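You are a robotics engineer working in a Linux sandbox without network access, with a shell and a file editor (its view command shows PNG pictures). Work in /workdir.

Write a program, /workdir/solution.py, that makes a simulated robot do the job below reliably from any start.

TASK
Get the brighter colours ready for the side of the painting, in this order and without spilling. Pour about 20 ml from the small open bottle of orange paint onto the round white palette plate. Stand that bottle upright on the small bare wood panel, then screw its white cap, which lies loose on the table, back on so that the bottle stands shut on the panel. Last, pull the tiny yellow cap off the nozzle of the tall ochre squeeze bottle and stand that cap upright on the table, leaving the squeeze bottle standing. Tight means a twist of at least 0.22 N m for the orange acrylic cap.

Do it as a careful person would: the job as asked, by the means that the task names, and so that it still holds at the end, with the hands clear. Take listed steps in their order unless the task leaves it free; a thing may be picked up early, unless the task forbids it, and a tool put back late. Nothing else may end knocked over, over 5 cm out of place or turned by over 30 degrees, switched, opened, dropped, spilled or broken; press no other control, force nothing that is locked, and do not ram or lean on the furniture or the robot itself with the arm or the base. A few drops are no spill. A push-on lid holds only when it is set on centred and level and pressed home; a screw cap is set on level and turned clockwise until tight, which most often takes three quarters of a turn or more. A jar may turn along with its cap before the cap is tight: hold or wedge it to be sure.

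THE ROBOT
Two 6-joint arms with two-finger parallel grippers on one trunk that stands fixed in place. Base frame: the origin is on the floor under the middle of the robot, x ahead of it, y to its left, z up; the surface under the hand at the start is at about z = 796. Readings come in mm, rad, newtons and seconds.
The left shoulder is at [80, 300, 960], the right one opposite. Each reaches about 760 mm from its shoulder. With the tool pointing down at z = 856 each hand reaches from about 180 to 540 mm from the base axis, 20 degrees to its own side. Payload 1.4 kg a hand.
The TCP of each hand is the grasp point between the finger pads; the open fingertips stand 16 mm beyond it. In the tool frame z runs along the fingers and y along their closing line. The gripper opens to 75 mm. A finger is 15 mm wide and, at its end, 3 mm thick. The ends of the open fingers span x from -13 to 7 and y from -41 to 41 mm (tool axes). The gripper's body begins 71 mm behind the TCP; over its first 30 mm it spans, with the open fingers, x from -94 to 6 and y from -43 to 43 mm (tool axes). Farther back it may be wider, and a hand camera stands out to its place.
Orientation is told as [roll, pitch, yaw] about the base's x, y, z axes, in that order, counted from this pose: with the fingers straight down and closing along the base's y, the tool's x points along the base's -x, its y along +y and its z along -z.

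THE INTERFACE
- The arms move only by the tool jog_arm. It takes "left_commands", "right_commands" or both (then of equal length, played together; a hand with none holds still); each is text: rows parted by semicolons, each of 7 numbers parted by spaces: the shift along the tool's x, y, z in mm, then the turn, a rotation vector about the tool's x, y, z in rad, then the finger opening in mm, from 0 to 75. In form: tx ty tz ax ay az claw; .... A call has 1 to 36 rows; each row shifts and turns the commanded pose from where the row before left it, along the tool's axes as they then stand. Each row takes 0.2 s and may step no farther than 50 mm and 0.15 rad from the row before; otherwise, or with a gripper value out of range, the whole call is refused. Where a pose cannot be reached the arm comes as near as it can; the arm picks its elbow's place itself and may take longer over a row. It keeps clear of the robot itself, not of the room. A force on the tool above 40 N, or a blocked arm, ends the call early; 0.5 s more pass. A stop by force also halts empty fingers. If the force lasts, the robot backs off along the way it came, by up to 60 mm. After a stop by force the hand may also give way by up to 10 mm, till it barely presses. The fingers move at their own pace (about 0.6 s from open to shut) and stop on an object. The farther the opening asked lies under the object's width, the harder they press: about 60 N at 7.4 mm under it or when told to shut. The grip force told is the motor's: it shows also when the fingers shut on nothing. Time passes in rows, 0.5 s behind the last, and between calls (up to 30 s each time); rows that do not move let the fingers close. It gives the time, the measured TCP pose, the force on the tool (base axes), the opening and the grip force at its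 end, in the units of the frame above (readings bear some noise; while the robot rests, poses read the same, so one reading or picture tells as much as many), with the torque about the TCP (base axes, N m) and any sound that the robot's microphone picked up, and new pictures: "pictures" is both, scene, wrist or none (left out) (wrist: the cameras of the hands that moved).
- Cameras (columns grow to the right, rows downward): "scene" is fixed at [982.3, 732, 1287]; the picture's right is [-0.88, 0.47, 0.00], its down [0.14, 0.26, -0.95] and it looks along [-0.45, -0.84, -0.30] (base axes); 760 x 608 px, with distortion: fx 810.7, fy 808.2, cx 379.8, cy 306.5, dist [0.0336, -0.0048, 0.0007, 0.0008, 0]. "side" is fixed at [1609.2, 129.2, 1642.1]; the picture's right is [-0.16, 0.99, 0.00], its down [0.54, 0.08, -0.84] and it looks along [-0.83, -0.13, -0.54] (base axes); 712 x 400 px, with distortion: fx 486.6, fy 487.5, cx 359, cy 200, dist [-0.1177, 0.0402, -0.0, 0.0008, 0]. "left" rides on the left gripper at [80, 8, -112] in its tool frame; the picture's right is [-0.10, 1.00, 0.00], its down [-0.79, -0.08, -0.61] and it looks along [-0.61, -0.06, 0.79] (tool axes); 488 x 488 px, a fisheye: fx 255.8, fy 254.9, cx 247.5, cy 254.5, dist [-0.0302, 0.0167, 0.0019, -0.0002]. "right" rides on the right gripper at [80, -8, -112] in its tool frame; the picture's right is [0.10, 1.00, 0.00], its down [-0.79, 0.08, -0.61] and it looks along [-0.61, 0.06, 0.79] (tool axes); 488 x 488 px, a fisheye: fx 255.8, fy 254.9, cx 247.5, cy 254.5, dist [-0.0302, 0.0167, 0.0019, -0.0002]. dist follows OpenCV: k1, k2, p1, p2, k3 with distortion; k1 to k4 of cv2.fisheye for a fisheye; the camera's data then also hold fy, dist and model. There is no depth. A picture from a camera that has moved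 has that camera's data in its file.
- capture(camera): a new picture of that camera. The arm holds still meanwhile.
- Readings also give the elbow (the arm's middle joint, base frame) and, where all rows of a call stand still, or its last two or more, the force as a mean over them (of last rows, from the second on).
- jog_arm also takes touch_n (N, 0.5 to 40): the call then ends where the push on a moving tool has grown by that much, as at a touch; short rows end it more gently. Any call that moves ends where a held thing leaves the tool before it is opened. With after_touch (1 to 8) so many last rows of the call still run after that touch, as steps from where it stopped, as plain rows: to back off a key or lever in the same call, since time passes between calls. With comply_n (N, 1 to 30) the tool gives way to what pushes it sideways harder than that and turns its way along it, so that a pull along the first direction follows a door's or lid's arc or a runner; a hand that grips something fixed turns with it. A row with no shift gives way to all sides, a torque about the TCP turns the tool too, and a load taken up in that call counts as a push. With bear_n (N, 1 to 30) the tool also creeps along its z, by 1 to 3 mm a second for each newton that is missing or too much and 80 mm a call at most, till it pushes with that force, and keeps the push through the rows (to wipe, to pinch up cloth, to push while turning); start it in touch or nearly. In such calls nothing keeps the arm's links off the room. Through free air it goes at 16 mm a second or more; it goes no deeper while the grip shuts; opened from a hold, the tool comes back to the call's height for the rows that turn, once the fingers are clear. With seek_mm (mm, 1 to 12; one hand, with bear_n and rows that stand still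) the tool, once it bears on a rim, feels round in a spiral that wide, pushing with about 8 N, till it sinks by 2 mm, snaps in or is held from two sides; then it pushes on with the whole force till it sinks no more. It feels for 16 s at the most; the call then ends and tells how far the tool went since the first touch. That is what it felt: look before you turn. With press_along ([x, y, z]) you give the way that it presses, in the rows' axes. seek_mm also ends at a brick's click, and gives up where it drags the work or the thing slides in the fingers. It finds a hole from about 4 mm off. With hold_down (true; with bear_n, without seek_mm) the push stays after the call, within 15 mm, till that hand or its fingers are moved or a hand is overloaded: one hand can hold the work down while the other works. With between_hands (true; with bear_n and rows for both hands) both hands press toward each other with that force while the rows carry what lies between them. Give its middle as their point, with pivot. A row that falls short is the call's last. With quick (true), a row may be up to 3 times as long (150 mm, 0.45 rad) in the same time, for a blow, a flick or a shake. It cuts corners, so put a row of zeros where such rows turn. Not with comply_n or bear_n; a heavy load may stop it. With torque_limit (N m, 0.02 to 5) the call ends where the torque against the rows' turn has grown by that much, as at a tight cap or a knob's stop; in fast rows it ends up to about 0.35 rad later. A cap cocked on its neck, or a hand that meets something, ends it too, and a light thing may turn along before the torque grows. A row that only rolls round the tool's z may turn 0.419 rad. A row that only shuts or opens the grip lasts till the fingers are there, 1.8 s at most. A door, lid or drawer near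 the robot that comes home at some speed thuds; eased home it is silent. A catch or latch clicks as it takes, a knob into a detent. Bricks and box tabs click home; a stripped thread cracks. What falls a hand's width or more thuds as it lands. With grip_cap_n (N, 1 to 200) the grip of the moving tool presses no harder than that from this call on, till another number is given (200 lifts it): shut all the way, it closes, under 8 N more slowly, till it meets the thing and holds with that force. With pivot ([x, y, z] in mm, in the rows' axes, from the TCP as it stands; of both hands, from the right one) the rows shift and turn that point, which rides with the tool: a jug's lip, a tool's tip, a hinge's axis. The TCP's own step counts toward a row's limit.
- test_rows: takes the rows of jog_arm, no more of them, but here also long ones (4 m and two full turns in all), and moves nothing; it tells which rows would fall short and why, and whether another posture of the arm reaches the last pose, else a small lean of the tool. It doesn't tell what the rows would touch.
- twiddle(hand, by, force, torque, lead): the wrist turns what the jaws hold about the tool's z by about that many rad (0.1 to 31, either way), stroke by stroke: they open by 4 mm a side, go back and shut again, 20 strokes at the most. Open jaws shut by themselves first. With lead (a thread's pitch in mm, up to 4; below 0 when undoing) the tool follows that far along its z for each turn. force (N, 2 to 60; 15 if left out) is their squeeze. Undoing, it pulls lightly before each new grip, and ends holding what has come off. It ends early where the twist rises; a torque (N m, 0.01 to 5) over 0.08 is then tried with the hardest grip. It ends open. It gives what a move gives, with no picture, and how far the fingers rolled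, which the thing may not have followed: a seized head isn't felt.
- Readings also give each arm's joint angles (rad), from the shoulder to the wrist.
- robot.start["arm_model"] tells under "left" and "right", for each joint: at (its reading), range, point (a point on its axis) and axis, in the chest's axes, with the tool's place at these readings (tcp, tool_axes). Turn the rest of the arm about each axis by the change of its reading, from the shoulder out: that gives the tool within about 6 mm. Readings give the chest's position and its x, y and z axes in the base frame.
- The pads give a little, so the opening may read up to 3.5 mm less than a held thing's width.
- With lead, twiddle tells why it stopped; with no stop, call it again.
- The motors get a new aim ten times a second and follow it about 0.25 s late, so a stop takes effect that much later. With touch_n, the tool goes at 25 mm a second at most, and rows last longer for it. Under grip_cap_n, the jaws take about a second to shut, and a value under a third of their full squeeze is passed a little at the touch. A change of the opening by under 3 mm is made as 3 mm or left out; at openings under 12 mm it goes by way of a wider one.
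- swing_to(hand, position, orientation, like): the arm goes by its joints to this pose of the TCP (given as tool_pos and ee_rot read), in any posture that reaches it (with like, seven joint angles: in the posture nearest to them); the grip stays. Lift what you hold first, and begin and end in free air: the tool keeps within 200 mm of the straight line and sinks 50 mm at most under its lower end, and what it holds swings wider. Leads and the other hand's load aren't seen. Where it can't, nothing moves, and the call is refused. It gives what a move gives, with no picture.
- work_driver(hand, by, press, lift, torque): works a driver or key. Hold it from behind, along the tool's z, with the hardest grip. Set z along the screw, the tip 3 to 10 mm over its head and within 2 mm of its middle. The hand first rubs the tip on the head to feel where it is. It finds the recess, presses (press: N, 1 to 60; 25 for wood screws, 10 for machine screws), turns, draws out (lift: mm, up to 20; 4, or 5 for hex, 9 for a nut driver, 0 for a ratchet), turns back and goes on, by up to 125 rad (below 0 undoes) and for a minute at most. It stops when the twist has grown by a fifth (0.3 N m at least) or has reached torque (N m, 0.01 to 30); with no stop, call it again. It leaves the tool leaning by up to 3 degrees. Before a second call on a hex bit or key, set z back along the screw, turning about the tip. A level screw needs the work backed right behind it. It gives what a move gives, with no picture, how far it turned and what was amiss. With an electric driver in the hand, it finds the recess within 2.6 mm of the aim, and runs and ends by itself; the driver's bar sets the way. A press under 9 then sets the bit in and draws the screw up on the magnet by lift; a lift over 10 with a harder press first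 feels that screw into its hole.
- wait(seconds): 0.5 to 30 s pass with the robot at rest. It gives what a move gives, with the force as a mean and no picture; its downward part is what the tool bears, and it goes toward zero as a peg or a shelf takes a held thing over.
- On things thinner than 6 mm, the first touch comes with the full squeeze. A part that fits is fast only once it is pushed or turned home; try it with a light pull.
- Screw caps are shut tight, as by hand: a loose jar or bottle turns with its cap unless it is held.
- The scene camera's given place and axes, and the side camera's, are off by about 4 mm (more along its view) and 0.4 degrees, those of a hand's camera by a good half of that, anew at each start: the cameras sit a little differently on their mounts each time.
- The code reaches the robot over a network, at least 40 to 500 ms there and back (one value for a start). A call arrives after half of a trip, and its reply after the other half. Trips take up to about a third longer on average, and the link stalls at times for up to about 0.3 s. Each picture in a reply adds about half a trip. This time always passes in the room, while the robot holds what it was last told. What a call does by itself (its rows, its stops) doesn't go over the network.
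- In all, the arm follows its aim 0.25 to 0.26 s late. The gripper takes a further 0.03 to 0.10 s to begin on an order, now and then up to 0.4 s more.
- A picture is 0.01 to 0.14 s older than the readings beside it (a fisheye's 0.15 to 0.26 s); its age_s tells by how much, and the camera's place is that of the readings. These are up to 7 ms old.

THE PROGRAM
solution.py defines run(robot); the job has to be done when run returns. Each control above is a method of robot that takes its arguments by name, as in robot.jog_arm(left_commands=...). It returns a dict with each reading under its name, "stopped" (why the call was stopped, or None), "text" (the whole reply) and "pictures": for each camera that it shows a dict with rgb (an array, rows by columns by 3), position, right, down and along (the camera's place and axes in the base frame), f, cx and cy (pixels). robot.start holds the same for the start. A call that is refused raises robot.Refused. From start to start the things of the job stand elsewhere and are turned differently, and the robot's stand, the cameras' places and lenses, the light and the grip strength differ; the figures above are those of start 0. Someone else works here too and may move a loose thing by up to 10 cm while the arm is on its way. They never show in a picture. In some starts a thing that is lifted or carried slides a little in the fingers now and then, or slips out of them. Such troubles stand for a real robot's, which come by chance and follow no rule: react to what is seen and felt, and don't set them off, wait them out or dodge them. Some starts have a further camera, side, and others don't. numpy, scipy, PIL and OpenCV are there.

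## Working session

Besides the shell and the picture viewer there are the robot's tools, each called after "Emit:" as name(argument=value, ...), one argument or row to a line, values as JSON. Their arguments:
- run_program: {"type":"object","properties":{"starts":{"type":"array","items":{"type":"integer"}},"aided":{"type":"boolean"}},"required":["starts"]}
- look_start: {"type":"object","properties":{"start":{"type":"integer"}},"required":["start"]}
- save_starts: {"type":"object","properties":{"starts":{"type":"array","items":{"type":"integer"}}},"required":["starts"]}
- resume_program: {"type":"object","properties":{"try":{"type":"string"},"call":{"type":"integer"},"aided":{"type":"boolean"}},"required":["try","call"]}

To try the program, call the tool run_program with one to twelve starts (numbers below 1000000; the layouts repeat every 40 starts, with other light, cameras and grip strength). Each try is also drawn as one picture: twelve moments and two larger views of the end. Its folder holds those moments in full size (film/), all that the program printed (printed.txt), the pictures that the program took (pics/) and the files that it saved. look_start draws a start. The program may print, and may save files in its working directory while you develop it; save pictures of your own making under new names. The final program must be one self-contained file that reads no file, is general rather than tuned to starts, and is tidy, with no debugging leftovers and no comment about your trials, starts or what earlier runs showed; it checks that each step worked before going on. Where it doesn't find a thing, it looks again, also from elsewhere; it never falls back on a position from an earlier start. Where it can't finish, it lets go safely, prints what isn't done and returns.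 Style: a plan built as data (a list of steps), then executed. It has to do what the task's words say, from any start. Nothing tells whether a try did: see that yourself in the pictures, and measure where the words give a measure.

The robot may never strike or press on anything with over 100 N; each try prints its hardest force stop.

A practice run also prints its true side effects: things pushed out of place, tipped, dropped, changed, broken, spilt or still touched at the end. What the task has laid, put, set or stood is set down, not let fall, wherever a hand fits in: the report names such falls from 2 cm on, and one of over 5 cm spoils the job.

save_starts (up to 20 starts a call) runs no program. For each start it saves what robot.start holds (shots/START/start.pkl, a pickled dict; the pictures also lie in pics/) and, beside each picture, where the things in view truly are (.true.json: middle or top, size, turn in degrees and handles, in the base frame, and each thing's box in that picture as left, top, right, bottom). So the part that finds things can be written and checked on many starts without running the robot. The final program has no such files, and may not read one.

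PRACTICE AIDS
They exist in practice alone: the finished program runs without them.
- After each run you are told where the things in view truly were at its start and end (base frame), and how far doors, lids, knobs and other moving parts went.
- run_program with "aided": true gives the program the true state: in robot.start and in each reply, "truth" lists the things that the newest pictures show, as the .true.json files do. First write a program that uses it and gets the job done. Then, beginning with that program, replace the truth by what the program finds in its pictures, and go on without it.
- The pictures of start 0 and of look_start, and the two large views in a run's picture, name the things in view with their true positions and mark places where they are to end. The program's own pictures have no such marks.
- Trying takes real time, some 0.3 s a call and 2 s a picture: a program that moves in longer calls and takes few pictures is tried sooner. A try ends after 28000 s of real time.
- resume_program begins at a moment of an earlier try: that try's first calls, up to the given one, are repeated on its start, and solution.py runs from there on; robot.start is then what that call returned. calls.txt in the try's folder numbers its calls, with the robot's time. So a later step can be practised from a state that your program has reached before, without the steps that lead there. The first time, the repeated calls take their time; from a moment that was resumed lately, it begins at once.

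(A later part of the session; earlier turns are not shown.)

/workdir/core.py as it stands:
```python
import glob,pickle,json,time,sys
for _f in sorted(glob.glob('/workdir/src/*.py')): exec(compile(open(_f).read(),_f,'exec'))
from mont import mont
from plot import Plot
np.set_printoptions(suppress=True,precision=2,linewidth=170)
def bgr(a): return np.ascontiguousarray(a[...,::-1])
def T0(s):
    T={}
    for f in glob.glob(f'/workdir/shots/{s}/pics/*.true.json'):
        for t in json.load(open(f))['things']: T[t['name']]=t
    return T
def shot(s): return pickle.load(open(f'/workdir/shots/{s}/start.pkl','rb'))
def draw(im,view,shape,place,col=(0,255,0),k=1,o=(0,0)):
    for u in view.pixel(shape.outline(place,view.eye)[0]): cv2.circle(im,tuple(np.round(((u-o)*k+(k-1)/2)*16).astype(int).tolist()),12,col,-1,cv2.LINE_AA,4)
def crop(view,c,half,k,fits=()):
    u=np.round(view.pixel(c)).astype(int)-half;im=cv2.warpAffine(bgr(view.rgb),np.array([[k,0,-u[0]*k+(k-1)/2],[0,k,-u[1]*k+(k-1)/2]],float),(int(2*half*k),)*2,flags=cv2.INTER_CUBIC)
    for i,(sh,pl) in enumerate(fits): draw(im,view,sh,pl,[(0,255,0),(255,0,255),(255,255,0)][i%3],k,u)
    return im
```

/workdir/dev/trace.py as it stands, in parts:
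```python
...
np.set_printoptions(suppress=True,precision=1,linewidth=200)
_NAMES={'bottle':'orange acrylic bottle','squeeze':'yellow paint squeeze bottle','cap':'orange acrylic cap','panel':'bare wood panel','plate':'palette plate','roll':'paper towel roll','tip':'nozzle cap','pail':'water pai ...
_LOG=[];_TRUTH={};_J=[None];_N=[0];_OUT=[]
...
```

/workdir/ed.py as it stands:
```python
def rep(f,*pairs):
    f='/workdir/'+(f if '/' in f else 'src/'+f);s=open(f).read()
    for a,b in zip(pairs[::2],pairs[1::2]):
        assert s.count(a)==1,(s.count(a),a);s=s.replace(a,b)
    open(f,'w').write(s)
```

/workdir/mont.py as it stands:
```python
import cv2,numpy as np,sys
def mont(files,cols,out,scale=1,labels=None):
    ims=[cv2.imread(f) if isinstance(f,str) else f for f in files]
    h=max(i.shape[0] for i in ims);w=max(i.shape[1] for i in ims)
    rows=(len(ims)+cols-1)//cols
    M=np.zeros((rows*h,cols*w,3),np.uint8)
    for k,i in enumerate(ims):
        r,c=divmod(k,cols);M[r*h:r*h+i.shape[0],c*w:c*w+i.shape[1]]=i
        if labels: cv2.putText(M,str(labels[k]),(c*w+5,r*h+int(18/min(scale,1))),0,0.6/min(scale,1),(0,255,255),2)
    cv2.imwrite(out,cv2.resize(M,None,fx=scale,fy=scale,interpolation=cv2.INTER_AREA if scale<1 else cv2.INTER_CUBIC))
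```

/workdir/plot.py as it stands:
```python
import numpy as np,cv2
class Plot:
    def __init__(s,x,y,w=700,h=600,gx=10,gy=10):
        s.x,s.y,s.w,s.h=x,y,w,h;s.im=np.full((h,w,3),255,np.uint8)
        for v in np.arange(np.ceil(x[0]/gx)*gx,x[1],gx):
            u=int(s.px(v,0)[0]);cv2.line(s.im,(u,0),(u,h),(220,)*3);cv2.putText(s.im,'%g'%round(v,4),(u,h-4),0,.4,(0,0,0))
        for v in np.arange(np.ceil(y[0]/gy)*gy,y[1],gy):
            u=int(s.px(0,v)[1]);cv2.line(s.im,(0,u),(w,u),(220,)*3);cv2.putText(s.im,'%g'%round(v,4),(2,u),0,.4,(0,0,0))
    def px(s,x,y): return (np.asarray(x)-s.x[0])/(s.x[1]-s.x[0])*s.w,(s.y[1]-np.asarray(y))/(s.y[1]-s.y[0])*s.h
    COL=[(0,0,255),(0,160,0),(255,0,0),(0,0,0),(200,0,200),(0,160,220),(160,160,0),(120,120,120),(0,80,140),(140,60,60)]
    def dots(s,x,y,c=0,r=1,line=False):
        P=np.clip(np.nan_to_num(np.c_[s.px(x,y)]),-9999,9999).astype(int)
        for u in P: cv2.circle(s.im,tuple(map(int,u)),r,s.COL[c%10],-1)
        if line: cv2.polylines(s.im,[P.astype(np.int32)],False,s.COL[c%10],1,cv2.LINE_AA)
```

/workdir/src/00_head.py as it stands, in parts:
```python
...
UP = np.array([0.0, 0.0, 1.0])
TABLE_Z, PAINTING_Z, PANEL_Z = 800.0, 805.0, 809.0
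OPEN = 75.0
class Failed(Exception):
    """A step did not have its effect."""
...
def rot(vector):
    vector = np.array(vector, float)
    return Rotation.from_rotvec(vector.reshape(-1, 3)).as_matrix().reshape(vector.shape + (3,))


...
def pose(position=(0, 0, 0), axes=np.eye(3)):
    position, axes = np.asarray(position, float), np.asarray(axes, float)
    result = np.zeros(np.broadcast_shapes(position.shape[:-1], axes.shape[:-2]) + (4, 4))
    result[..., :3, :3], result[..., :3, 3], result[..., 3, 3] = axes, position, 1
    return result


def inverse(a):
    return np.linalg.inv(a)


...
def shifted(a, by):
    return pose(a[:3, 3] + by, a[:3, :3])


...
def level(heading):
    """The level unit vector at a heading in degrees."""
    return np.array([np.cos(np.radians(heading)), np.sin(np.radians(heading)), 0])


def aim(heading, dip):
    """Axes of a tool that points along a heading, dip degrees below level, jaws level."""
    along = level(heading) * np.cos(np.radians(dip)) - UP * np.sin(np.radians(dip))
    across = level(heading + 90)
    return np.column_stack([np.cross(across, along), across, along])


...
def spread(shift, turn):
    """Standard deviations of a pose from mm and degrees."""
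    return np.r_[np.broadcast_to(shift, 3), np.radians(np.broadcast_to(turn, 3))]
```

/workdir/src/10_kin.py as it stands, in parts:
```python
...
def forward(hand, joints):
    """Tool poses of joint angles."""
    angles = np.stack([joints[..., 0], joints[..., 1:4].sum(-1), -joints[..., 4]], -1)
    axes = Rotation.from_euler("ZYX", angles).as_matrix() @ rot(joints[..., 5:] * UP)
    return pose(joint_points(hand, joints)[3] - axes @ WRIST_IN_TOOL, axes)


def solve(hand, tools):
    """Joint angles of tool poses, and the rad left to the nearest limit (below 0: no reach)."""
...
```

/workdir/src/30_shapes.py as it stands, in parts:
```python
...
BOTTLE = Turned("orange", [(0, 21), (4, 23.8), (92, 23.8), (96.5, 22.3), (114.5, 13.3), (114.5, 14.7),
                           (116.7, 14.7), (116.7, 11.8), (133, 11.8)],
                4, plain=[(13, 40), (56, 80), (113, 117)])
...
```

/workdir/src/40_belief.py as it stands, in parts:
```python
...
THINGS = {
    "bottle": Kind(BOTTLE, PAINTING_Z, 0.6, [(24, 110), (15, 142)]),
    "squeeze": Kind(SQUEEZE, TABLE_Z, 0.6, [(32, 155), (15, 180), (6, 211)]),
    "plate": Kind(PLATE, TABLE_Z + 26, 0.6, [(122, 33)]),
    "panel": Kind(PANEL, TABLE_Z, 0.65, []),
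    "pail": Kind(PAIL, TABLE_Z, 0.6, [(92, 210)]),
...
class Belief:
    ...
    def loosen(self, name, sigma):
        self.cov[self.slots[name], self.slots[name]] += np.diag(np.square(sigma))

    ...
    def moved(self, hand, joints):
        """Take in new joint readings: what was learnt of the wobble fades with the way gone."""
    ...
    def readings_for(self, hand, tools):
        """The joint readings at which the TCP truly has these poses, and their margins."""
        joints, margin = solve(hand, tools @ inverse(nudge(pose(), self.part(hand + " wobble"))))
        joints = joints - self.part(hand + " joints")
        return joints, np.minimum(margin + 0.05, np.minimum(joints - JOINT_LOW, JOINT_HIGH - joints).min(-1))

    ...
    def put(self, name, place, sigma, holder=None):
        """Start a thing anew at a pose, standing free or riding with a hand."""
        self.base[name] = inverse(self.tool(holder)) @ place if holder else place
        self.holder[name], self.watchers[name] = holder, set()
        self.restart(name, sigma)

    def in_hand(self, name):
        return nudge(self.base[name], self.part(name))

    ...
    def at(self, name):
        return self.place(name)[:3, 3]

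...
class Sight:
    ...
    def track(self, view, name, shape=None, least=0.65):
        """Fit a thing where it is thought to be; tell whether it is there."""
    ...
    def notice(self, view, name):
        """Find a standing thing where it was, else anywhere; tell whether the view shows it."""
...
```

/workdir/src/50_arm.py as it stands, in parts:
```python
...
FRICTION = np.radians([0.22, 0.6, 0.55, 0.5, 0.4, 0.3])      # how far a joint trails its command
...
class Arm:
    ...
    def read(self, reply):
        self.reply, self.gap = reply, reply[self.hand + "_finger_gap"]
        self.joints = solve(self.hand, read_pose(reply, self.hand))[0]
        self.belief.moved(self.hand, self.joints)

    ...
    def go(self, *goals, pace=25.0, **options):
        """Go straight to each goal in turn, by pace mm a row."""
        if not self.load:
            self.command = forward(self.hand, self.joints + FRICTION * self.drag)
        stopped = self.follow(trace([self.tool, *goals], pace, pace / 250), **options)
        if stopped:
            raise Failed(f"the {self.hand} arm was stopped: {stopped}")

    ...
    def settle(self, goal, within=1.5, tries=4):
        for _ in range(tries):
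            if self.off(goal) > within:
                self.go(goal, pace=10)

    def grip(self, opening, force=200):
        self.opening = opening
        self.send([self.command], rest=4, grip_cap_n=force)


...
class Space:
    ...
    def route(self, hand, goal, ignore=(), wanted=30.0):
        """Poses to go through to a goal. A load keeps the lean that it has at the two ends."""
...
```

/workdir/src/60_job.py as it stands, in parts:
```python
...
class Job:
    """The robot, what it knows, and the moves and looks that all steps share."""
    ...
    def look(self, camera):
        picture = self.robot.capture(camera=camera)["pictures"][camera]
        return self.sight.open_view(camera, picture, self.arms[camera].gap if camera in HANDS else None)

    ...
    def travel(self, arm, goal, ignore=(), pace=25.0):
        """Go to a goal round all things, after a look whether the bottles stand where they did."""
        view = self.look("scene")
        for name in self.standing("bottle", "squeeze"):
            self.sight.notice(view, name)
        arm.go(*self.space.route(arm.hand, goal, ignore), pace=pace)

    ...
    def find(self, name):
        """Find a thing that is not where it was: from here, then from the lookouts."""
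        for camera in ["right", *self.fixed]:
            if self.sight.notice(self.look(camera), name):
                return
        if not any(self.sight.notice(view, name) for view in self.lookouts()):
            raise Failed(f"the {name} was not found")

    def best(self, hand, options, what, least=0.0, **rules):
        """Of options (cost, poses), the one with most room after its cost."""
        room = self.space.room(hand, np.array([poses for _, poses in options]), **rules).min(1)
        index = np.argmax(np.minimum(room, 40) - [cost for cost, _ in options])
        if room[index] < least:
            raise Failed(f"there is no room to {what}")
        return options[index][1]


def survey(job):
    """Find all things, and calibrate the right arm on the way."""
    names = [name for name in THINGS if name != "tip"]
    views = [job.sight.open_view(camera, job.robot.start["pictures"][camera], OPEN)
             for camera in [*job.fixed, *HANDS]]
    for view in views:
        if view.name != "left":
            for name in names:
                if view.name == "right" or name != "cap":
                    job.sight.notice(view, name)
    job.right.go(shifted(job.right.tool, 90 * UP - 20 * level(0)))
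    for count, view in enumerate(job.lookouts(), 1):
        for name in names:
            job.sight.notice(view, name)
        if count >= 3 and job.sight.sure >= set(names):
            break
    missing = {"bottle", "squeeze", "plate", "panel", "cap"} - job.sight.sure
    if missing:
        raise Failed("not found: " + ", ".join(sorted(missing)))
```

```bash
cd /workdir; cat > src/70_bottle.py <<'E'


# ---------------------------------------------------------------- the orange bottle

GRIP_HEIGHT, GRIP_DIP, BOTTLE_FORCE, BOTTLE_WEIGHT = 82.0, 16.0, 45, 1.4
LIP_RADIUS = 11.8


def side_way(foot, heading):
    """Tool poses that lead from the side onto the bottle standing at foot."""
    grasp = pose(foot + GRIP_HEIGHT * UP, aim(heading, GRIP_DIP))
    return [shifted(grasp, up * UP - back * level(heading)) for back, up in ((75, 35), (50, 8), (0, 0))]


def foot_of(job, name):
    return job.belief.at(name) - UP * THINGS[name].shape.height / 2


def clasp_bottle(job, arm):
    """Close a hand round the standing bottle, looking all the way whether it is still there."""
    for _ in range(4):
        foot = foot_of(job, "bottle")
        headings = range(-100, 101, 5)
        heading = headings[job.best(arm, [side_way(foot, heading) for heading in headings], 0 * np.array(headings),
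                                    "reach the bottle", opening=OPEN, ignore=("table", "bottle"))]
        job.travel(arm, side_way(foot, heading)[0])
        if job.approach(arm, "bottle", lambda: side_way(foot_of(job, "bottle"), heading), 2.0):
            arm.grip(0, BOTTLE_FORCE)
            if 42 < arm.gap < 52:
                return
            arm.grip(OPEN)
            arm.go(*side_way(foot, heading)[1::-1])
        job.find("bottle")
    raise Failed("the fingers did not close on the bottle")


def take_bottle(job):
    arm = job.right
    clasp_bottle(job, arm)
    job.belief.put("bottle", job.belief.place("bottle"), spread(2, 1.5), "right")
    arm.go(shifted(arm.tool, 25 * UP), shifted(arm.tool, 70 * UP), pace=12, load=BOTTLE_WEIGHT)
    job.check_hold("bottle")


def upright(job, name, heading):
    """The axes that a carried thing has when it is upright and the tool points along a heading."""
    along = job.belief.in_hand(name)[2, :3]
    return rot(UP * (np.radians(heading) - np.arctan2(along[1], along[0]))) if False else \
        rot(UP * (np.radians(heading) - np.arctan2(*job.belief.in_hand(name)[2, 1::-1])))


def stood(job, name, foot, heading):
    """The tool pose at which a carried thing stands upright on foot."""
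    place = pose(foot + UP * THINGS[name].shape.height / 2, upright(job, name, heading))
    return place @ inverse(job.belief.in_hand(name))


Pouring = namedtuple("Pouring", "lip heading toward")


def tipped(job, pouring, tilts):
    """The tool poses at which the bottle is tilted by so many degrees over the pouring spot."""
    tilts = np.radians(np.array(tilts, float))
    toward = level(pouring.toward)
    turn = rot(tilts[:, None] * np.cross(UP, toward))
    hanging = BOTTLE.height * np.cos(tilts) + (BOTTLE.radius - LIP_RADIUS) * np.sin(tilts)
    lips = pouring.lip + np.maximum(TABLE_Z + 60 + hanging - pouring.lip[2], 0)[:, None] * UP
    middles = lips - turn @ (UP * BOTTLE.height / 2 + LIP_RADIUS * toward)
    return pose(middles, turn @ upright(job, "bottle", pouring.heading)) @ inverse(job.belief.in_hand("bottle"))


def choose_pouring(job):
    """The way to pour that has most room, with the lip low over the plate's middle."""
    plate = job.belief.at("plate")
    spots = [(0, plate)] + [(off, plate + off * level(heading)) for off in (22, 44) for heading in range(0, 360, 45)]
    options = [(0.15 * off + 0.25 * height + 0.1 * abs(abs(side) - 90),
                Pouring(spot + height * UP, heading, heading + side))
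               for off, spot in spots for height in (45, 65, 85, 105)
               for heading in range(-60, 71, 10) for side in (-110, -90, -70, -50, 50, 70, 90, 110)]
    ways = [tipped(job, pouring, (40, 70, 98)) for _, pouring in options]
    return options[job.best(job.right, ways, [cost for cost, _ in options], "pour")][1]
E
python3 - <<'E'
from ed import rep
rep('70_bottle.py','''    along = job.belief.in_hand(name)[2, :3]
    return rot(UP * (np.radians(heading) - np.arctan2(along[1], along[0]))) if False else \\
        rot(UP * (np.radians(heading) - np.arctan2(*job.belief.in_hand(name)[2, 1::-1])))
''','''    along = job.belief.in_hand(name)[2, :3]
    return rot(UP * (np.radians(heading) - np.arctan2(along[1], along[0])))
''')
s=open('src/60_job.py').read();a=s.index('    def best(');b=s.index('def survey')
s=s[:a]+'''    def best(self, arm, ways, costs, purpose, **rules):
        """Of ways (lists of tool poses), the index of the one with most room after its cost."""
        ways, costs = np.array(ways), np.array(costs, float)
        room = np.full(len(ways), -np.inf)
        margin = self.belief.readings_for(arm.hand, ways)[1].min(1)
        reached = margin > 0.03
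        if reached.any():
            room[reached] = self.space.room(arm.hand, ways[reached], **rules).min(1)
        index = np.argmax(np.minimum(room, 40) + 0.05 * np.minimum(room, 100) + 10 * np.minimum(margin, 0.5) - costs)
        if room[index] < -5:
            raise Failed(f"there is no room to {purpose}")
        return index

    def approach(self, arm, name, way, within):
        """Go along the poses that way() gives for a thing, with a look at each.

        If the thing is gone from its place, back out and return False.
        """
        passed = []
        for stage in range(len(way())):
            arm.go(way()[stage], pace=12)
            for _ in range(3):
                before = self.belief.at(name)
                there = self.sight.notice(self.look(arm.hand), name)
                if not there or np.linalg.norm(self.belief.at(name) - before) > 15:
                    if passed:
                        arm.go(*passed[::-1], pace=12)
                    return False
                if stage < len(way()) - 1 or arm.off(way()[stage]) < within:
                    break
                arm.settle(way()[stage], within / 2)
            passed.append(arm.tool)
        return True

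    def check_hold(self, name):
        """See how a carried thing now sits in the right hand."""
        if self.right.gap < 1.4 * THINGS[name].shape.radius:
            raise Failed(f"the {name} slipped out of the fingers")
        view = self.look("right")
        for sigma in (spread(0.5, 0.5), spread([4, 0.5, 4], [1, 5, 1]), spread([8, 0.5, 8], [2, 12, 2])):
            self.belief.loosen(name, sigma)
            if self.sight.track(view, name):
                return


'''+s[b:]
open('src/60_job.py','w').write(s)
rep('50_arm.py','''        if not self.load:
            self.command = forward(self.hand, self.joints + FRICTION * self.drag)
        stopped''','''        if not self.load:
            self.command = forward(self.hand, self.joints + FRICTION * self.drag)
        stopped''')
E
cat >> core.py <<'E'
NAMES={'bottle':'orange acrylic bottle','squeeze':'yellow paint squeeze bottle','cap':'orange acrylic cap','panel':'bare wood panel','plate':'palette plate','roll':'paper towel roll'}
def ideal(s):
    "a Job whose belief holds the truth"
    class R: start=shot(s)
    j=Job(R);t=T0(s)
    for n,k in THINGS.items():
        if n=='tip':continue
        c=np.array(t[NAMES[n]]['centre']) if n!='pail' else np.array(t['palette plate']['centre'])+([50,-196,40] if s!=24 else [-196,-50,40])
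        j.belief.put(n,pose([c[0],c[1],k.floor+k.shape.height/2],rot(UP*np.radians(t[NAMES[n]]['yaw'] if n=='panel' else 0))),spread(3 if n not in('roll','pail') else 10,1));j.sight.sure.add(n)
    return j
def setarm(j,h,T,gap=None):
    a=j.arms[h];a.joints=solve(h,T)[0];j.belief.moved(h,a.joints)
    if gap:a.gap=gap
E
cat > t7.py <<'E'
from core import *
for s in range(40):
    j=ideal(s);foot=foot_of(j,'bottle');H=range(-100,101,5);W=[side_way(foot,h) for h in H]
    k=j.best(j.right,W,[0]*len(W),'x',opening=75,ignore=('table','bottle'));r=j.space.room('right',np.array(W[k]),75,('table','bottle')).min()
    setarm(j,'right',W[k][-1],48);j.belief.put('bottle',j.belief.place('bottle'),spread(1,1),'right');setarm(j,'right',shifted(W[k][-1],70*UP))
    t=time.time()
    try:
        p=choose_pouring(j);T=tipped(j,p,(40,55,70,85,98));t=time.time()-t
        try: rt=[x[:3,3].round() for x in j.space.route('right',T[0])[:-1]]
        except Failed: rt='NOROUTE'
        print(s,'grasp',H[k],'%.0f'%r,'| pour',(p.lip-j.belief.at('plate')).round(),p.heading,p.toward-p.heading,j.space.room('right',T).round(),'%.1fs'%t,rt)
    except Failed as e: print(s,e)
E
timeout 550 python3 t7.py
```

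```text
0 grasp 50 49 | pour [ 0.  0. 45.] 0 -70 [19.  7.  3. -1.  4.] 1.0s [array([ 666.,  -39., 1023.])]
1 grasp 70 83 | pour [  0.   0. 105.] -20 -90 [33. 34. 45. 45. 46.] 0.9s []
2 grasp 60 79 | pour [  0.   0. 105.] -30 -90 [33. 34. 37. 34. 33.] 1.0s []
3 grasp 65 85 | pour [ 0.  0. 85.] -20 -70 [33. 34. 32. 43. 44.] 1.0s []
4 grasp 85 75 | pour [-22.   0. 105.] -40 -90 [33. 34. 38. 35. 34.] 1.0s [array([627., -97., 959.])]
5 grasp 80 74 | pour [-16.  16. 105.] -10 -90 [33. 34. 45. 45. 46.] 0.7s []
6 grasp 80 56 | pour [  0.   0. 105.] -30 -90 [33. 34. 45. 45. 46.] 1.0s []
7 grasp 70 83 | pour [  0.   0. 105.] -20 -90 [33. 34. 45. 45. 43.] 0.9s []
8 grasp 70 83 | pour [  0.   0. 105.] -20 -90 [33. 34. 45. 45. 46.] 1.0s []
9 grasp 80 83 | pour [-44.   0. 105.] -20 -90 [33. 34. 35. 36. 33.] 0.7s []
10 grasp 85 93 | pour [-44.   0. 105.] -30 -90 [33. 34. 35. 36. 33.] 0.8s [array([ 652., -136.,  959.])]
11 grasp 90 76 | pour [  0.   0. 105.] -20 -90 [33. 34. 45. 45. 46.] 1.0s []
12 grasp 55 84 | pour [-31.  31.  85.] -10 -90 [33. 34. 24. 19. 14.] 0.8s []
13 grasp 90 76 | pour [ 0.  0. 85.] -10 -70 [33. 34. 32. 43. 33.] 1.0s []
14 grasp 70 83 | pour [  0.   0. 105.] -20 -90 [33. 34. 45. 45. 46.] 0.9s []
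15 grasp 75 66 | pour [  0.   0. 105.] 0 -90 [33. 34. 45. 45. 46.] 0.7s []
16 grasp 75 77 | pour [-44.   0. 105.] -20 -90 [33. 34. 45. 45. 46.] 0.7s []
17 grasp 55 83 | pour [-31.  31.  85.] -10 -90 [33. 34. 29. 25. 22.] 0.7s []
18 grasp 55 84 | pour [-22.   0. 105.] 10 -90 [33. 34. 45. 45. 46.] 0.7s []
19 grasp 80 87 | pour [-44.   0. 105.] -20 -90 [33. 34. 35. 36. 33.] 0.7s []
20 grasp 75 77 | pour [  0.   0. 105.] 0 -90 [33. 34. 45. 45. 46.] 0.7s []
21 grasp 70 83 | pour [  0.   0. 105.] -20 -90 [33. 34. 45. 45. 46.] 0.9s []
22 grasp 80 73 | pour [  0.   0. 105.] 0 -90 [33. 34. 45. 45. 46.] 0.7s []
23 grasp 75 66 | pour [-22.   0. 105.] 10 -90 [33. 34. 45. 45. 46.] 0.7s []
24 there is no room to pour
25 grasp 50 48 | pour [22.  0. 65.] 0 -70 [15. 16. 18. 16. 13.] 0.9s [array([ 654.,  -28., 1041.])]
26 grasp 85 76 | pour [  0.   0. 105.] -20 -90 [33. 34. 45. 45. 46.] 0.9s []
27 grasp 95 87 | pour [  0.   0. 105.] -30 -90 [33. 34. 45. 45. 46.] 0.9s []
28 grasp 70 83 | pour [ 0.  0. 85.] -10 -70 [33. 34. 32. 43. 34.] 0.8s []
29 grasp 50 78 | pour [-31.  31.  85.] -20 -90 [33. 34. 29. 25. 26.] 0.6s []
30 grasp 75 78 | pour [  0.   0. 105.] 0 -90 [33. 34. 45. 42. 40.] 0.6s []
31 grasp 55 84 | pour [-22.   0. 105.] 10 -90 [33. 34. 45. 43. 41.] 0.6s []
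32 grasp 80 81 | pour [-44.   0.  85.] -30 -90 [14. 27. 26. 25. 23.] 0.6s [array([600., -37., 954.])]
33 grasp 85 78 | pour [-22.   0. 105.] -50 -90 [33. 34. 38. 35. 34.] 0.9s [array([ 632., -193.,  959.])]
34 grasp 65 85 | pour [  0.   0. 105.] -30 -90 [33. 34. 45. 45. 46.] 0.9s []
35 grasp 85 76 | pour [-22.   0. 105.] -40 -90 [33. 34. 39. 37. 36.] 0.9s [array([576., -93., 954.])]
36 grasp 55 84 | pour [-22.   0. 105.] 10 -90 [33. 34. 45. 45. 43.] 0.7s []
37 grasp 80 81 | pour [-31.  31.  65.] -20 -90 [33. 26. 15.  5.  4.] 0.7s [array([701., -98., 935.])]
38 grasp 80 85 | pour [  0.   0. 105.] 0 -90 [33. 34. 42. 37. 35.] 0.7s []
39 grasp 85 89 | pour [-31.  31.  85.] -20 -90 [33. 34. 27. 24. 20.] 0.7s [array([ 655., -110.,  959.])]
```

```bash
cd /workdir; python3 - <<'E'
from ed import rep
s=open('src/70_bottle.py').read();a=s.index('def choose_pouring')
s=s[:a]+'''def choose_pouring(job):
    """The way to pour that has most room, with the lip low over the plate's middle."""
    plate, random = job.belief.at("plate"), job.space.random
    # A trial is the lip's offset from the plate, the tool's heading, and the turn from it to the pour.
    trials = random.uniform([-45, -45, 45, -100, -130], [45, 45, 115, 100, 130], (4000, 5))
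    for scatter in (10, 6, 3, 0):
        trials = trials[(np.hypot(*trials[:, :2].T) < 50) & (trials[:, 2] > 45) & (trials[:, 2] < 125)
                        & (np.abs(trials[:, 4]) > 35)]
        pourings = [Pouring(plate + trial[:3], trial[3], trial[3] + trial[4]) for trial in trials]
        ways = np.array([tipped(job, pouring, (45, 70, 98)) for pouring in pourings])
        costs = 0.15 * np.hypot(*trials[:, :2].T) + 0.2 * trials[:, 2] + 0.1 * np.abs(np.abs(trials[:, 4]) - 90)
        if not scatter:
            return pourings[job.best(job.right, ways, costs, "pour", enough=28)]
        leaders = trials[np.argsort(-job.merits(job.right, ways, enough=28) + costs)[:25]]
        trials = np.vstack([leaders, np.repeat(leaders, 20, 0) + random.normal(0, scatter, (500, 5))])
'''
open('src/70_bottle.py','w').write(s)
s=open('src/60_job.py').read();a=s.index('    def best(');b=s.index('    def approach')
s=s[:a]+'''    def merits(self, arm, ways, enough=40, **rules):
        """For ways (lists of tool poses): their room up to enough, and a bit for ease of reach."""
        margin = self.belief.readings_for(arm.hand, ways)[1].min(1)
        room, reached = margin * 400 - 100, margin > 0
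        if reached.any():
            room[reached] = self.space.room(arm.hand, ways[reached], **rules).min(1)
        return np.minimum(room, enough) + 0.05 * np.minimum(room, 100) + 10 * np.minimum(margin, 0.4)

    def best(self, arm, ways, costs, purpose, **rules):
        """The index of the way with most merit after its cost."""
        merits = self.merits(arm, np.array(ways), **rules)
        index = np.argmax(merits - costs)
        if merits[index] < -5:
            raise Failed(f"there is no room to {purpose}")
        return index

'''+s[b:]
open('src/60_job.py','w').write(s)
s=open('t7.py').read().replace("p.heading,p.toward-p.heading","round(p.heading),round(p.toward-p.heading)").replace("range(40)","eval(sys.argv[1])")
open('t7.py','w').write(s)
E
timeout 550 python3 t7.py "[0,1,4,9,12,17,24,25,29,32,37,39]"; for d in 24 32; do sed -i "s/= 82.0, [0-9.]*, 45/= 82.0, $d.0, 45/" src/70_bottle.py;  timeout 550 python3 t7.py "[0,1,9,12,24,25,32,37]"; done;sed -i "s/= 82.0, [0-9.]*, 45/= 82.0, 16.0, 45/" src/70_bottle.py
```

```text
0 grasp 50 49 | pour [-12.  -1.  49.] -16 -55 [31. 25. 21. 14. 18.] 0.5s [array([654., -16., 986.])]
1 grasp 70 83 | pour [ 0. -1. 83.] -21 -86 [33. 34. 32. 26. 28.] 0.6s []
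4 grasp 85 75 | pour [-15.   4.  92.] -31 -94 [33. 34. 28. 28. 28.] 0.5s [array([658., -88., 947.])]
9 grasp 85 86 | pour [-29.   4.  86.] -13 -89 [33. 34. 30. 26. 28.] 0.5s []
12 grasp 55 84 | pour [-33.  26.  91.] -14 -93 [33. 34. 28. 28. 28.] 0.5s []
17 grasp 55 83 | pour [-34.  21.  95.] -9 -97 [33. 34. 30. 28. 28.] 0.5s []
24 grasp -15 74 | pour [ 27.  25. 114.] -68 -36 [33. 34. 37. 37. 24.] 0.5s []
25 grasp 50 48 | pour [-12.  -8.  59.] -20 -56 [20. 13. 19. 13. 19.] 0.5s [array([666.,  -5., 987.])]
29 grasp 50 78 | pour [-26.  14.  91.] -25 -94 [33. 34. 28. 28. 30.] 0.4s [array([ 703., -124.,  947.])]
32 grasp 85 86 | pour [-42.  18.  88.] -24 -91 [33. 34. 28. 27. 29.] 0.4s []
37 grasp 85 90 | pour [-35.  29.  93.] -24 -97 [33. 29. 28. 28. 29.] 0.5s [array([692., -92., 951.])]
39 grasp 85 89 | pour [-35.  15.  91.] -27 -93 [33. 34. 29. 29. 30.] 0.5s [array([ 685., -123.,  947.])]
0 grasp -20 70 | pour [-10.  -9.  51.] -10 -70 [27. 17.  8.  0.  7.] 0.5s [array([697., -52., 996.])]
1 grasp 65 91 | pour [-6.  1. 88.] -27 -90 [33. 34. 31. 28. 29.] 0.5s []
9 grasp 90 100 | pour [-28.   9.  94.] -8 -98 [33. 34. 31. 28. 29.] 0.4s []
12 grasp 50 90 | pour [-43.  21.  93.] -24 -100 [27. 31. 29. 27. 28.] 0.4s []
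24 grasp 0 67 | pour [ 14.  22. 124.] -68 -36 [33. 39. 34. 27. 15.] 0.5s []
25 grasp -20 70 | pour [  7. -20.  60.] -11 -76 [22. 16. 16.  8. 11.] 0.5s [array([ 692.,  -66., 1021.])]
32 grasp 90 100 | pour [-39.  16. 117.] -19 -104 [33. 28. 27. 26. 27.] 0.4s [array([476.,   6., 953.])]
37 grasp 90 104 | pour [-39.  26.  88.] -31 -98 [ 5. 28. 26. 23. 23.] 0.4s [array([479., -33., 953.])]
0 grasp -20 80 | pour [-13. -21.  61.] -12 -80 [24. 14. 11.  2.  7.] 0.5s [array([ 636.,  -76., 1014.])]
1 grasp 70 98 | pour [-7.  3. 92.] -24 -98 [33. 34. 32. 29. 28.] 0.5s []
9 grasp 90 100 | pour [-41.  -1.  98.] -15 -102 [33. 28. 26. 25. 26.] 0.4s []
12 grasp 45 91 | pour [-48.  -6.  81.] -34 -102 [-96.  13.  11.  13.  11.] 0.4s []
24 grasp 15 41 | pour [33. -0. 79.] -53 -46 [24. 17.  6. -2. -3.] 0.5s []
25 grasp -20 80 | pour [ -0. -38.  71.] -23 -81 [-13.  20.  15.  11.  13.] 0.5s [array([676., -62., 956.])]
32 grasp 90 100 | pour [-50.  -4.  80.] -35 -103 [-96.  23.  22.  14.   9.] 0.4s []
37 grasp 90 104 | pour [-40.  27.  61.] -29 -101 [-19.  19.   8.  -4.  -4.] 0.4s []
```

```bash
cd /workdir && ls && cat build.sh && wc -l src/*.py && cat src/00_head.py src/10_kin.py
```

```text
__pycache__
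build.sh
cal.pkl
cal1.py
cal2.py
cal3.py
calfit.pkl
core.py
dev
ed.py
fake.py
lib.py
mont.py
pics
plot.py
runs
shots
solution.py
src
start0
summ.py
t1.py
t2.py
t3.py
t4.py
t5.py
t6.py
t7.py
v
#!/bin/bash
# build.sh [clean | extra files...]
cd /workdir
if [ "$1" = clean ]; then cat src/*.py > solution.py; else cat src/*.py "$@" dev/trace.py > solution.py; fi
python3 -m py_compile solution.py && wc -l solution.py
  112 src/00_head.py
   83 src/10_kin.py
  191 src/20_view.py
  230 src/30_shapes.py
  239 src/40_belief.py
  176 src/50_arm.py
  118 src/60_job.py
   85 src/70_bottle.py
   17 src/90_run.py
 1251 total
"""Pour orange paint on the palette, shut its bottle on the panel, uncap the squeeze bottle.

The arms' readings are some degrees off the truth, so a Kalman filter learns the joint
offsets and the cameras' mounts from the room's straight lines and from the outlines of
the things, and tracks those things. PLAN, at the end of the file, lists the steps.

Lengths are in mm and poses are 4 x 4 matrices in the base frame, unless told otherwise.
"""
from collections import namedtuple
from copy import copy

import cv2
import numpy as np
from scipy.spatial.transform import Rotation

HANDS = ("left", "right")
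UP = np.array([0.0, 0.0, 1.0])
TABLE_Z, PAINTING_Z, PANEL_Z = 800.0, 805.0, 809.0
OPEN = 75.0


class Failed(Exception):
    """A step did not have its effect."""


# ---------------------------------------------------------------- geometry

def unit(v):
    v = np.asarray(v, float)
    return v / (np.linalg.norm(v, axis=-1, keepdims=True) + 1e-12)


def ramp(x, a, b):
    """0 at a, 1 at b, and constant beyond them."""
    return np.clip((x - a) / (b - a), 0, 1)


def band(x, a, b, c, d):
    return np.minimum(ramp(x, a, b), ramp(x, d, c))


def rot(vector):
    vector = np.array(vector, float)
    return Rotation.from_rotvec(vector.reshape(-1, 3)).as_matrix().reshape(vector.shape + (3,))


def rotvec(matrix):
    return Rotation.from_matrix(matrix).as_rotvec()


def pose(position=(0, 0, 0), axes=np.eye(3)):
    position, axes = np.asarray(position, float), np.asarray(axes, float)
    result = np.zeros(np.broadcast_shapes(position.shape[:-1], axes.shape[:-2]) + (4, 4))
    result[..., :3, :3], result[..., :3, 3], result[..., 3, 3] = axes, position, 1
    return result


def inverse(a):
    return np.linalg.inv(a)


def carry(a, points):
    """Points given in frame a, in the frame that a is given in."""
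    return np.asarray(points, float) @ a[:3, :3].T + a[:3, 3]


def nudge(a, change):
    """Shift a pose by change[:3] and turn it in place by change[3:]."""
    return pose(a[:3, 3] + change[:3], rot(change[3:]) @ a[:3, :3])


def difference(a, b):
    """The change that nudges b to a."""
    return np.r_[a[:3, 3] - b[:3, 3], rotvec(a[:3, :3] @ b[:3, :3].T)]


def shifted(a, by):
    return pose(a[:3, 3] + by, a[:3, :3])


def swung(a, centre, vector):
    """A pose turned about a point."""
    turn = rot(vector)
    return pose(centre + turn @ (a[:3, 3] - centre), turn @ a[:3, :3])


def between(a, b, count):
    """Evenly spaced poses from a (left out) to b."""
    change, share = difference(b, a), np.arange(1, count + 1)[:, None] / count
    return pose(a[:3, 3] + share * change[:3], rot(share * change[3:]) @ a[:3, :3])


def level(heading):
    """The level unit vector at a heading in degrees."""
    return np.array([np.cos(np.radians(heading)), np.sin(np.radians(heading)), 0])


def aim(heading, dip):
    """Axes of a tool that points along a heading, dip degrees below level, jaws level."""
    along = level(heading) * np.cos(np.radians(dip)) - UP * np.sin(np.radians(dip))
    across = level(heading + 90)
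    return np.column_stack([np.cross(across, along), across, along])


def lean(a):
    """Degrees between a frame's z axis and the vertical."""
    return np.degrees(np.arccos(np.clip(a[2, 2], -1, 1)))


def spread(shift, turn):
    """Standard deviations of a pose from mm and degrees."""
    return np.r_[np.broadcast_to(shift, 3), np.radians(np.broadcast_to(turn, 3))]


# ---------------------------------------------------------------- the arms' build

SHOULDER = {"left": np.array([60.0, 300, 960]), "right": np.array([60.0, -300, 960])}
HIP, UPPER_ARM, FOREARM, WRIST_LINK, ELBOW_BEND = 20.0, 264.0, 252.2, 74.0, 0.2402
WRIST_IN_TOOL = np.array([-44.0, 0, -166.3])
JOINT_LOW = np.array([-2.5, -1.536, 0.45, -1.536, -1.536, -2.059])
JOINT_HIGH = np.array([2.5, 2.059, 3.054, 1.536, 1.536, 2.059])

# Spheres (x, y, z, radius; tool axes) round one finger, and round the body and its camera.
FINGER_SPHERES = np.array([(0, 3, 8, 8), (-6, 5, -12, 13), (-18, 9, -34, 21),
                           (-30, 14, -56, 28), (-70, 10, -70, 22)], float)
BODY_SPHERES = np.array([(-20, 25, -86, 28), (-20, -25, -86, 28), (-68, 25, -86, 28),
                         (-68, -25, -86, 28), (-44, 0, -118, 36), (-44, 0, -160, 38),
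                         (15, 0, -130, 12), (45, 0, -126, 12), (86, 0, -119, 20)], float)


def link(joints, angle):
    """Unit vectors in the arm's plane, at an angle from the vertical."""
    out = np.stack([np.cos(joints[..., 0]), np.sin(joints[..., 0]), 0 * angle], -1)
    return np.sin(angle)[..., None] * out + np.cos(angle)[..., None] * UP


def joint_points(hand, joints):
    """The shoulder, the elbow, the forearm's end and the wrist."""
    _, second, third, fourth = np.moveaxis(joints[..., :4], -1, 0)
    shoulder = SHOULDER[hand] + HIP * link(joints, 0 * second + np.pi / 2)
    elbow = shoulder + UPPER_ARM * link(joints, second)
    end = elbow + FOREARM * link(joints, second + third - ELBOW_BEND)
    return shoulder, elbow, end, end + WRIST_LINK * link(joints, second + third + fourth)


def forward(hand, joints):
    """Tool poses of joint angles."""
    angles = np.stack([joints[..., 0], joints[..., 1:4].sum(-1), -joints[..., 4]], -1)
    axes = Rotation.from_euler("ZYX", angles).as_matrix() @ rot(joints[..., 5:] * UP)
    return pose(joint_points(hand, joints)[3] - axes @ WRIST_IN_TOOL, axes)


def solve(hand, tools):
    """Joint angles of tool poses, and the rad left to the nearest limit (below 0: no reach)."""
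    wrist = tools[..., :3, 3] + tools[..., :3, :3] @ WRIST_IN_TOOL - SHOULDER[hand]
    first = np.arctan2(wrist[..., 1], wrist[..., 0])
    local = rot(-first[..., None] * UP) @ tools[..., :3, :3]
    side = np.arcsin(np.clip(local[..., 1, 2], -1, 1))
    pitch = np.arctan2(local[..., 0, 2], local[..., 2, 2]) % (2 * np.pi)
    out = np.hypot(wrist[..., 0], wrist[..., 1]) - HIP - WRIST_LINK * np.sin(pitch)
    up = wrist[..., 2] - WRIST_LINK * np.cos(pitch)
    cosine = (out ** 2 + up ** 2 - UPPER_ARM ** 2 - FOREARM ** 2) / (2 * UPPER_ARM * FOREARM)
    bend = np.arccos(np.clip(cosine, -1, 1))
    second = np.arctan2(out, up) - np.arctan2(FOREARM * np.sin(bend),
                                              UPPER_ARM + FOREARM * np.cos(bend))
    third = bend + ELBOW_BEND
    rolled = rot(side[..., None] * [1, 0, 0]) @ rot(pitch[..., None] * [0, -1, 0]) @ local
    roll = np.arctan2(rolled[..., 1, 0], rolled[..., 0, 0])
    joints = np.stack([first, second, third, pitch - second - third, side, roll], -1)
    margin = np.minimum(joints - JOINT_LOW, JOINT_HIGH - joints).min(-1)
    return joints, margin - np.maximum(cosine - 1, 0)


def arm_spheres(hand, joints):
    """Spheres round the links of an arm."""
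    shoulder, elbow, end, wrist = joint_points(hand, joints)
    forearm = joints[..., 1] + joints[..., 2]
    knee = elbow + 60 * link(joints, forearm - np.pi / 2) + 50 * link(joints, forearm)
    motor = link(joints, forearm + joints[..., 3] - np.pi / 2)
    centres = [shoulder + (elbow - shoulder) * share for share in (0.4, 0.6, 0.8, 1)]
    centres += [knee + (end - knee) * share for share in (0, 0.25, 0.5, 0.75, 1)]
    centres += [wrist + 45 * motor, (end + wrist) / 2 + 40 * motor]
    radii = np.array([36, 36, 36, 48, 45, 34, 34, 34, 42, 42, 36.0])
    centres = np.stack(centres, -2)
    return np.concatenate([centres, 0 * centres[..., :1] + radii[:, None]], -1)


def hand_spheres(opening):
    finger = FINGER_SPHERES + [0, opening / 2, 0, 0]
    return np.vstack([finger, finger * [1, -1, 1, 1], BODY_SPHERES])


def read_pose(reply, hand):
    axes = Rotation.from_euler("xyz", reply[hand + "_ee_rot"]).as_matrix()
    return pose(reply[hand + "_tool_pos"], axes @ aim(0, 90))
```

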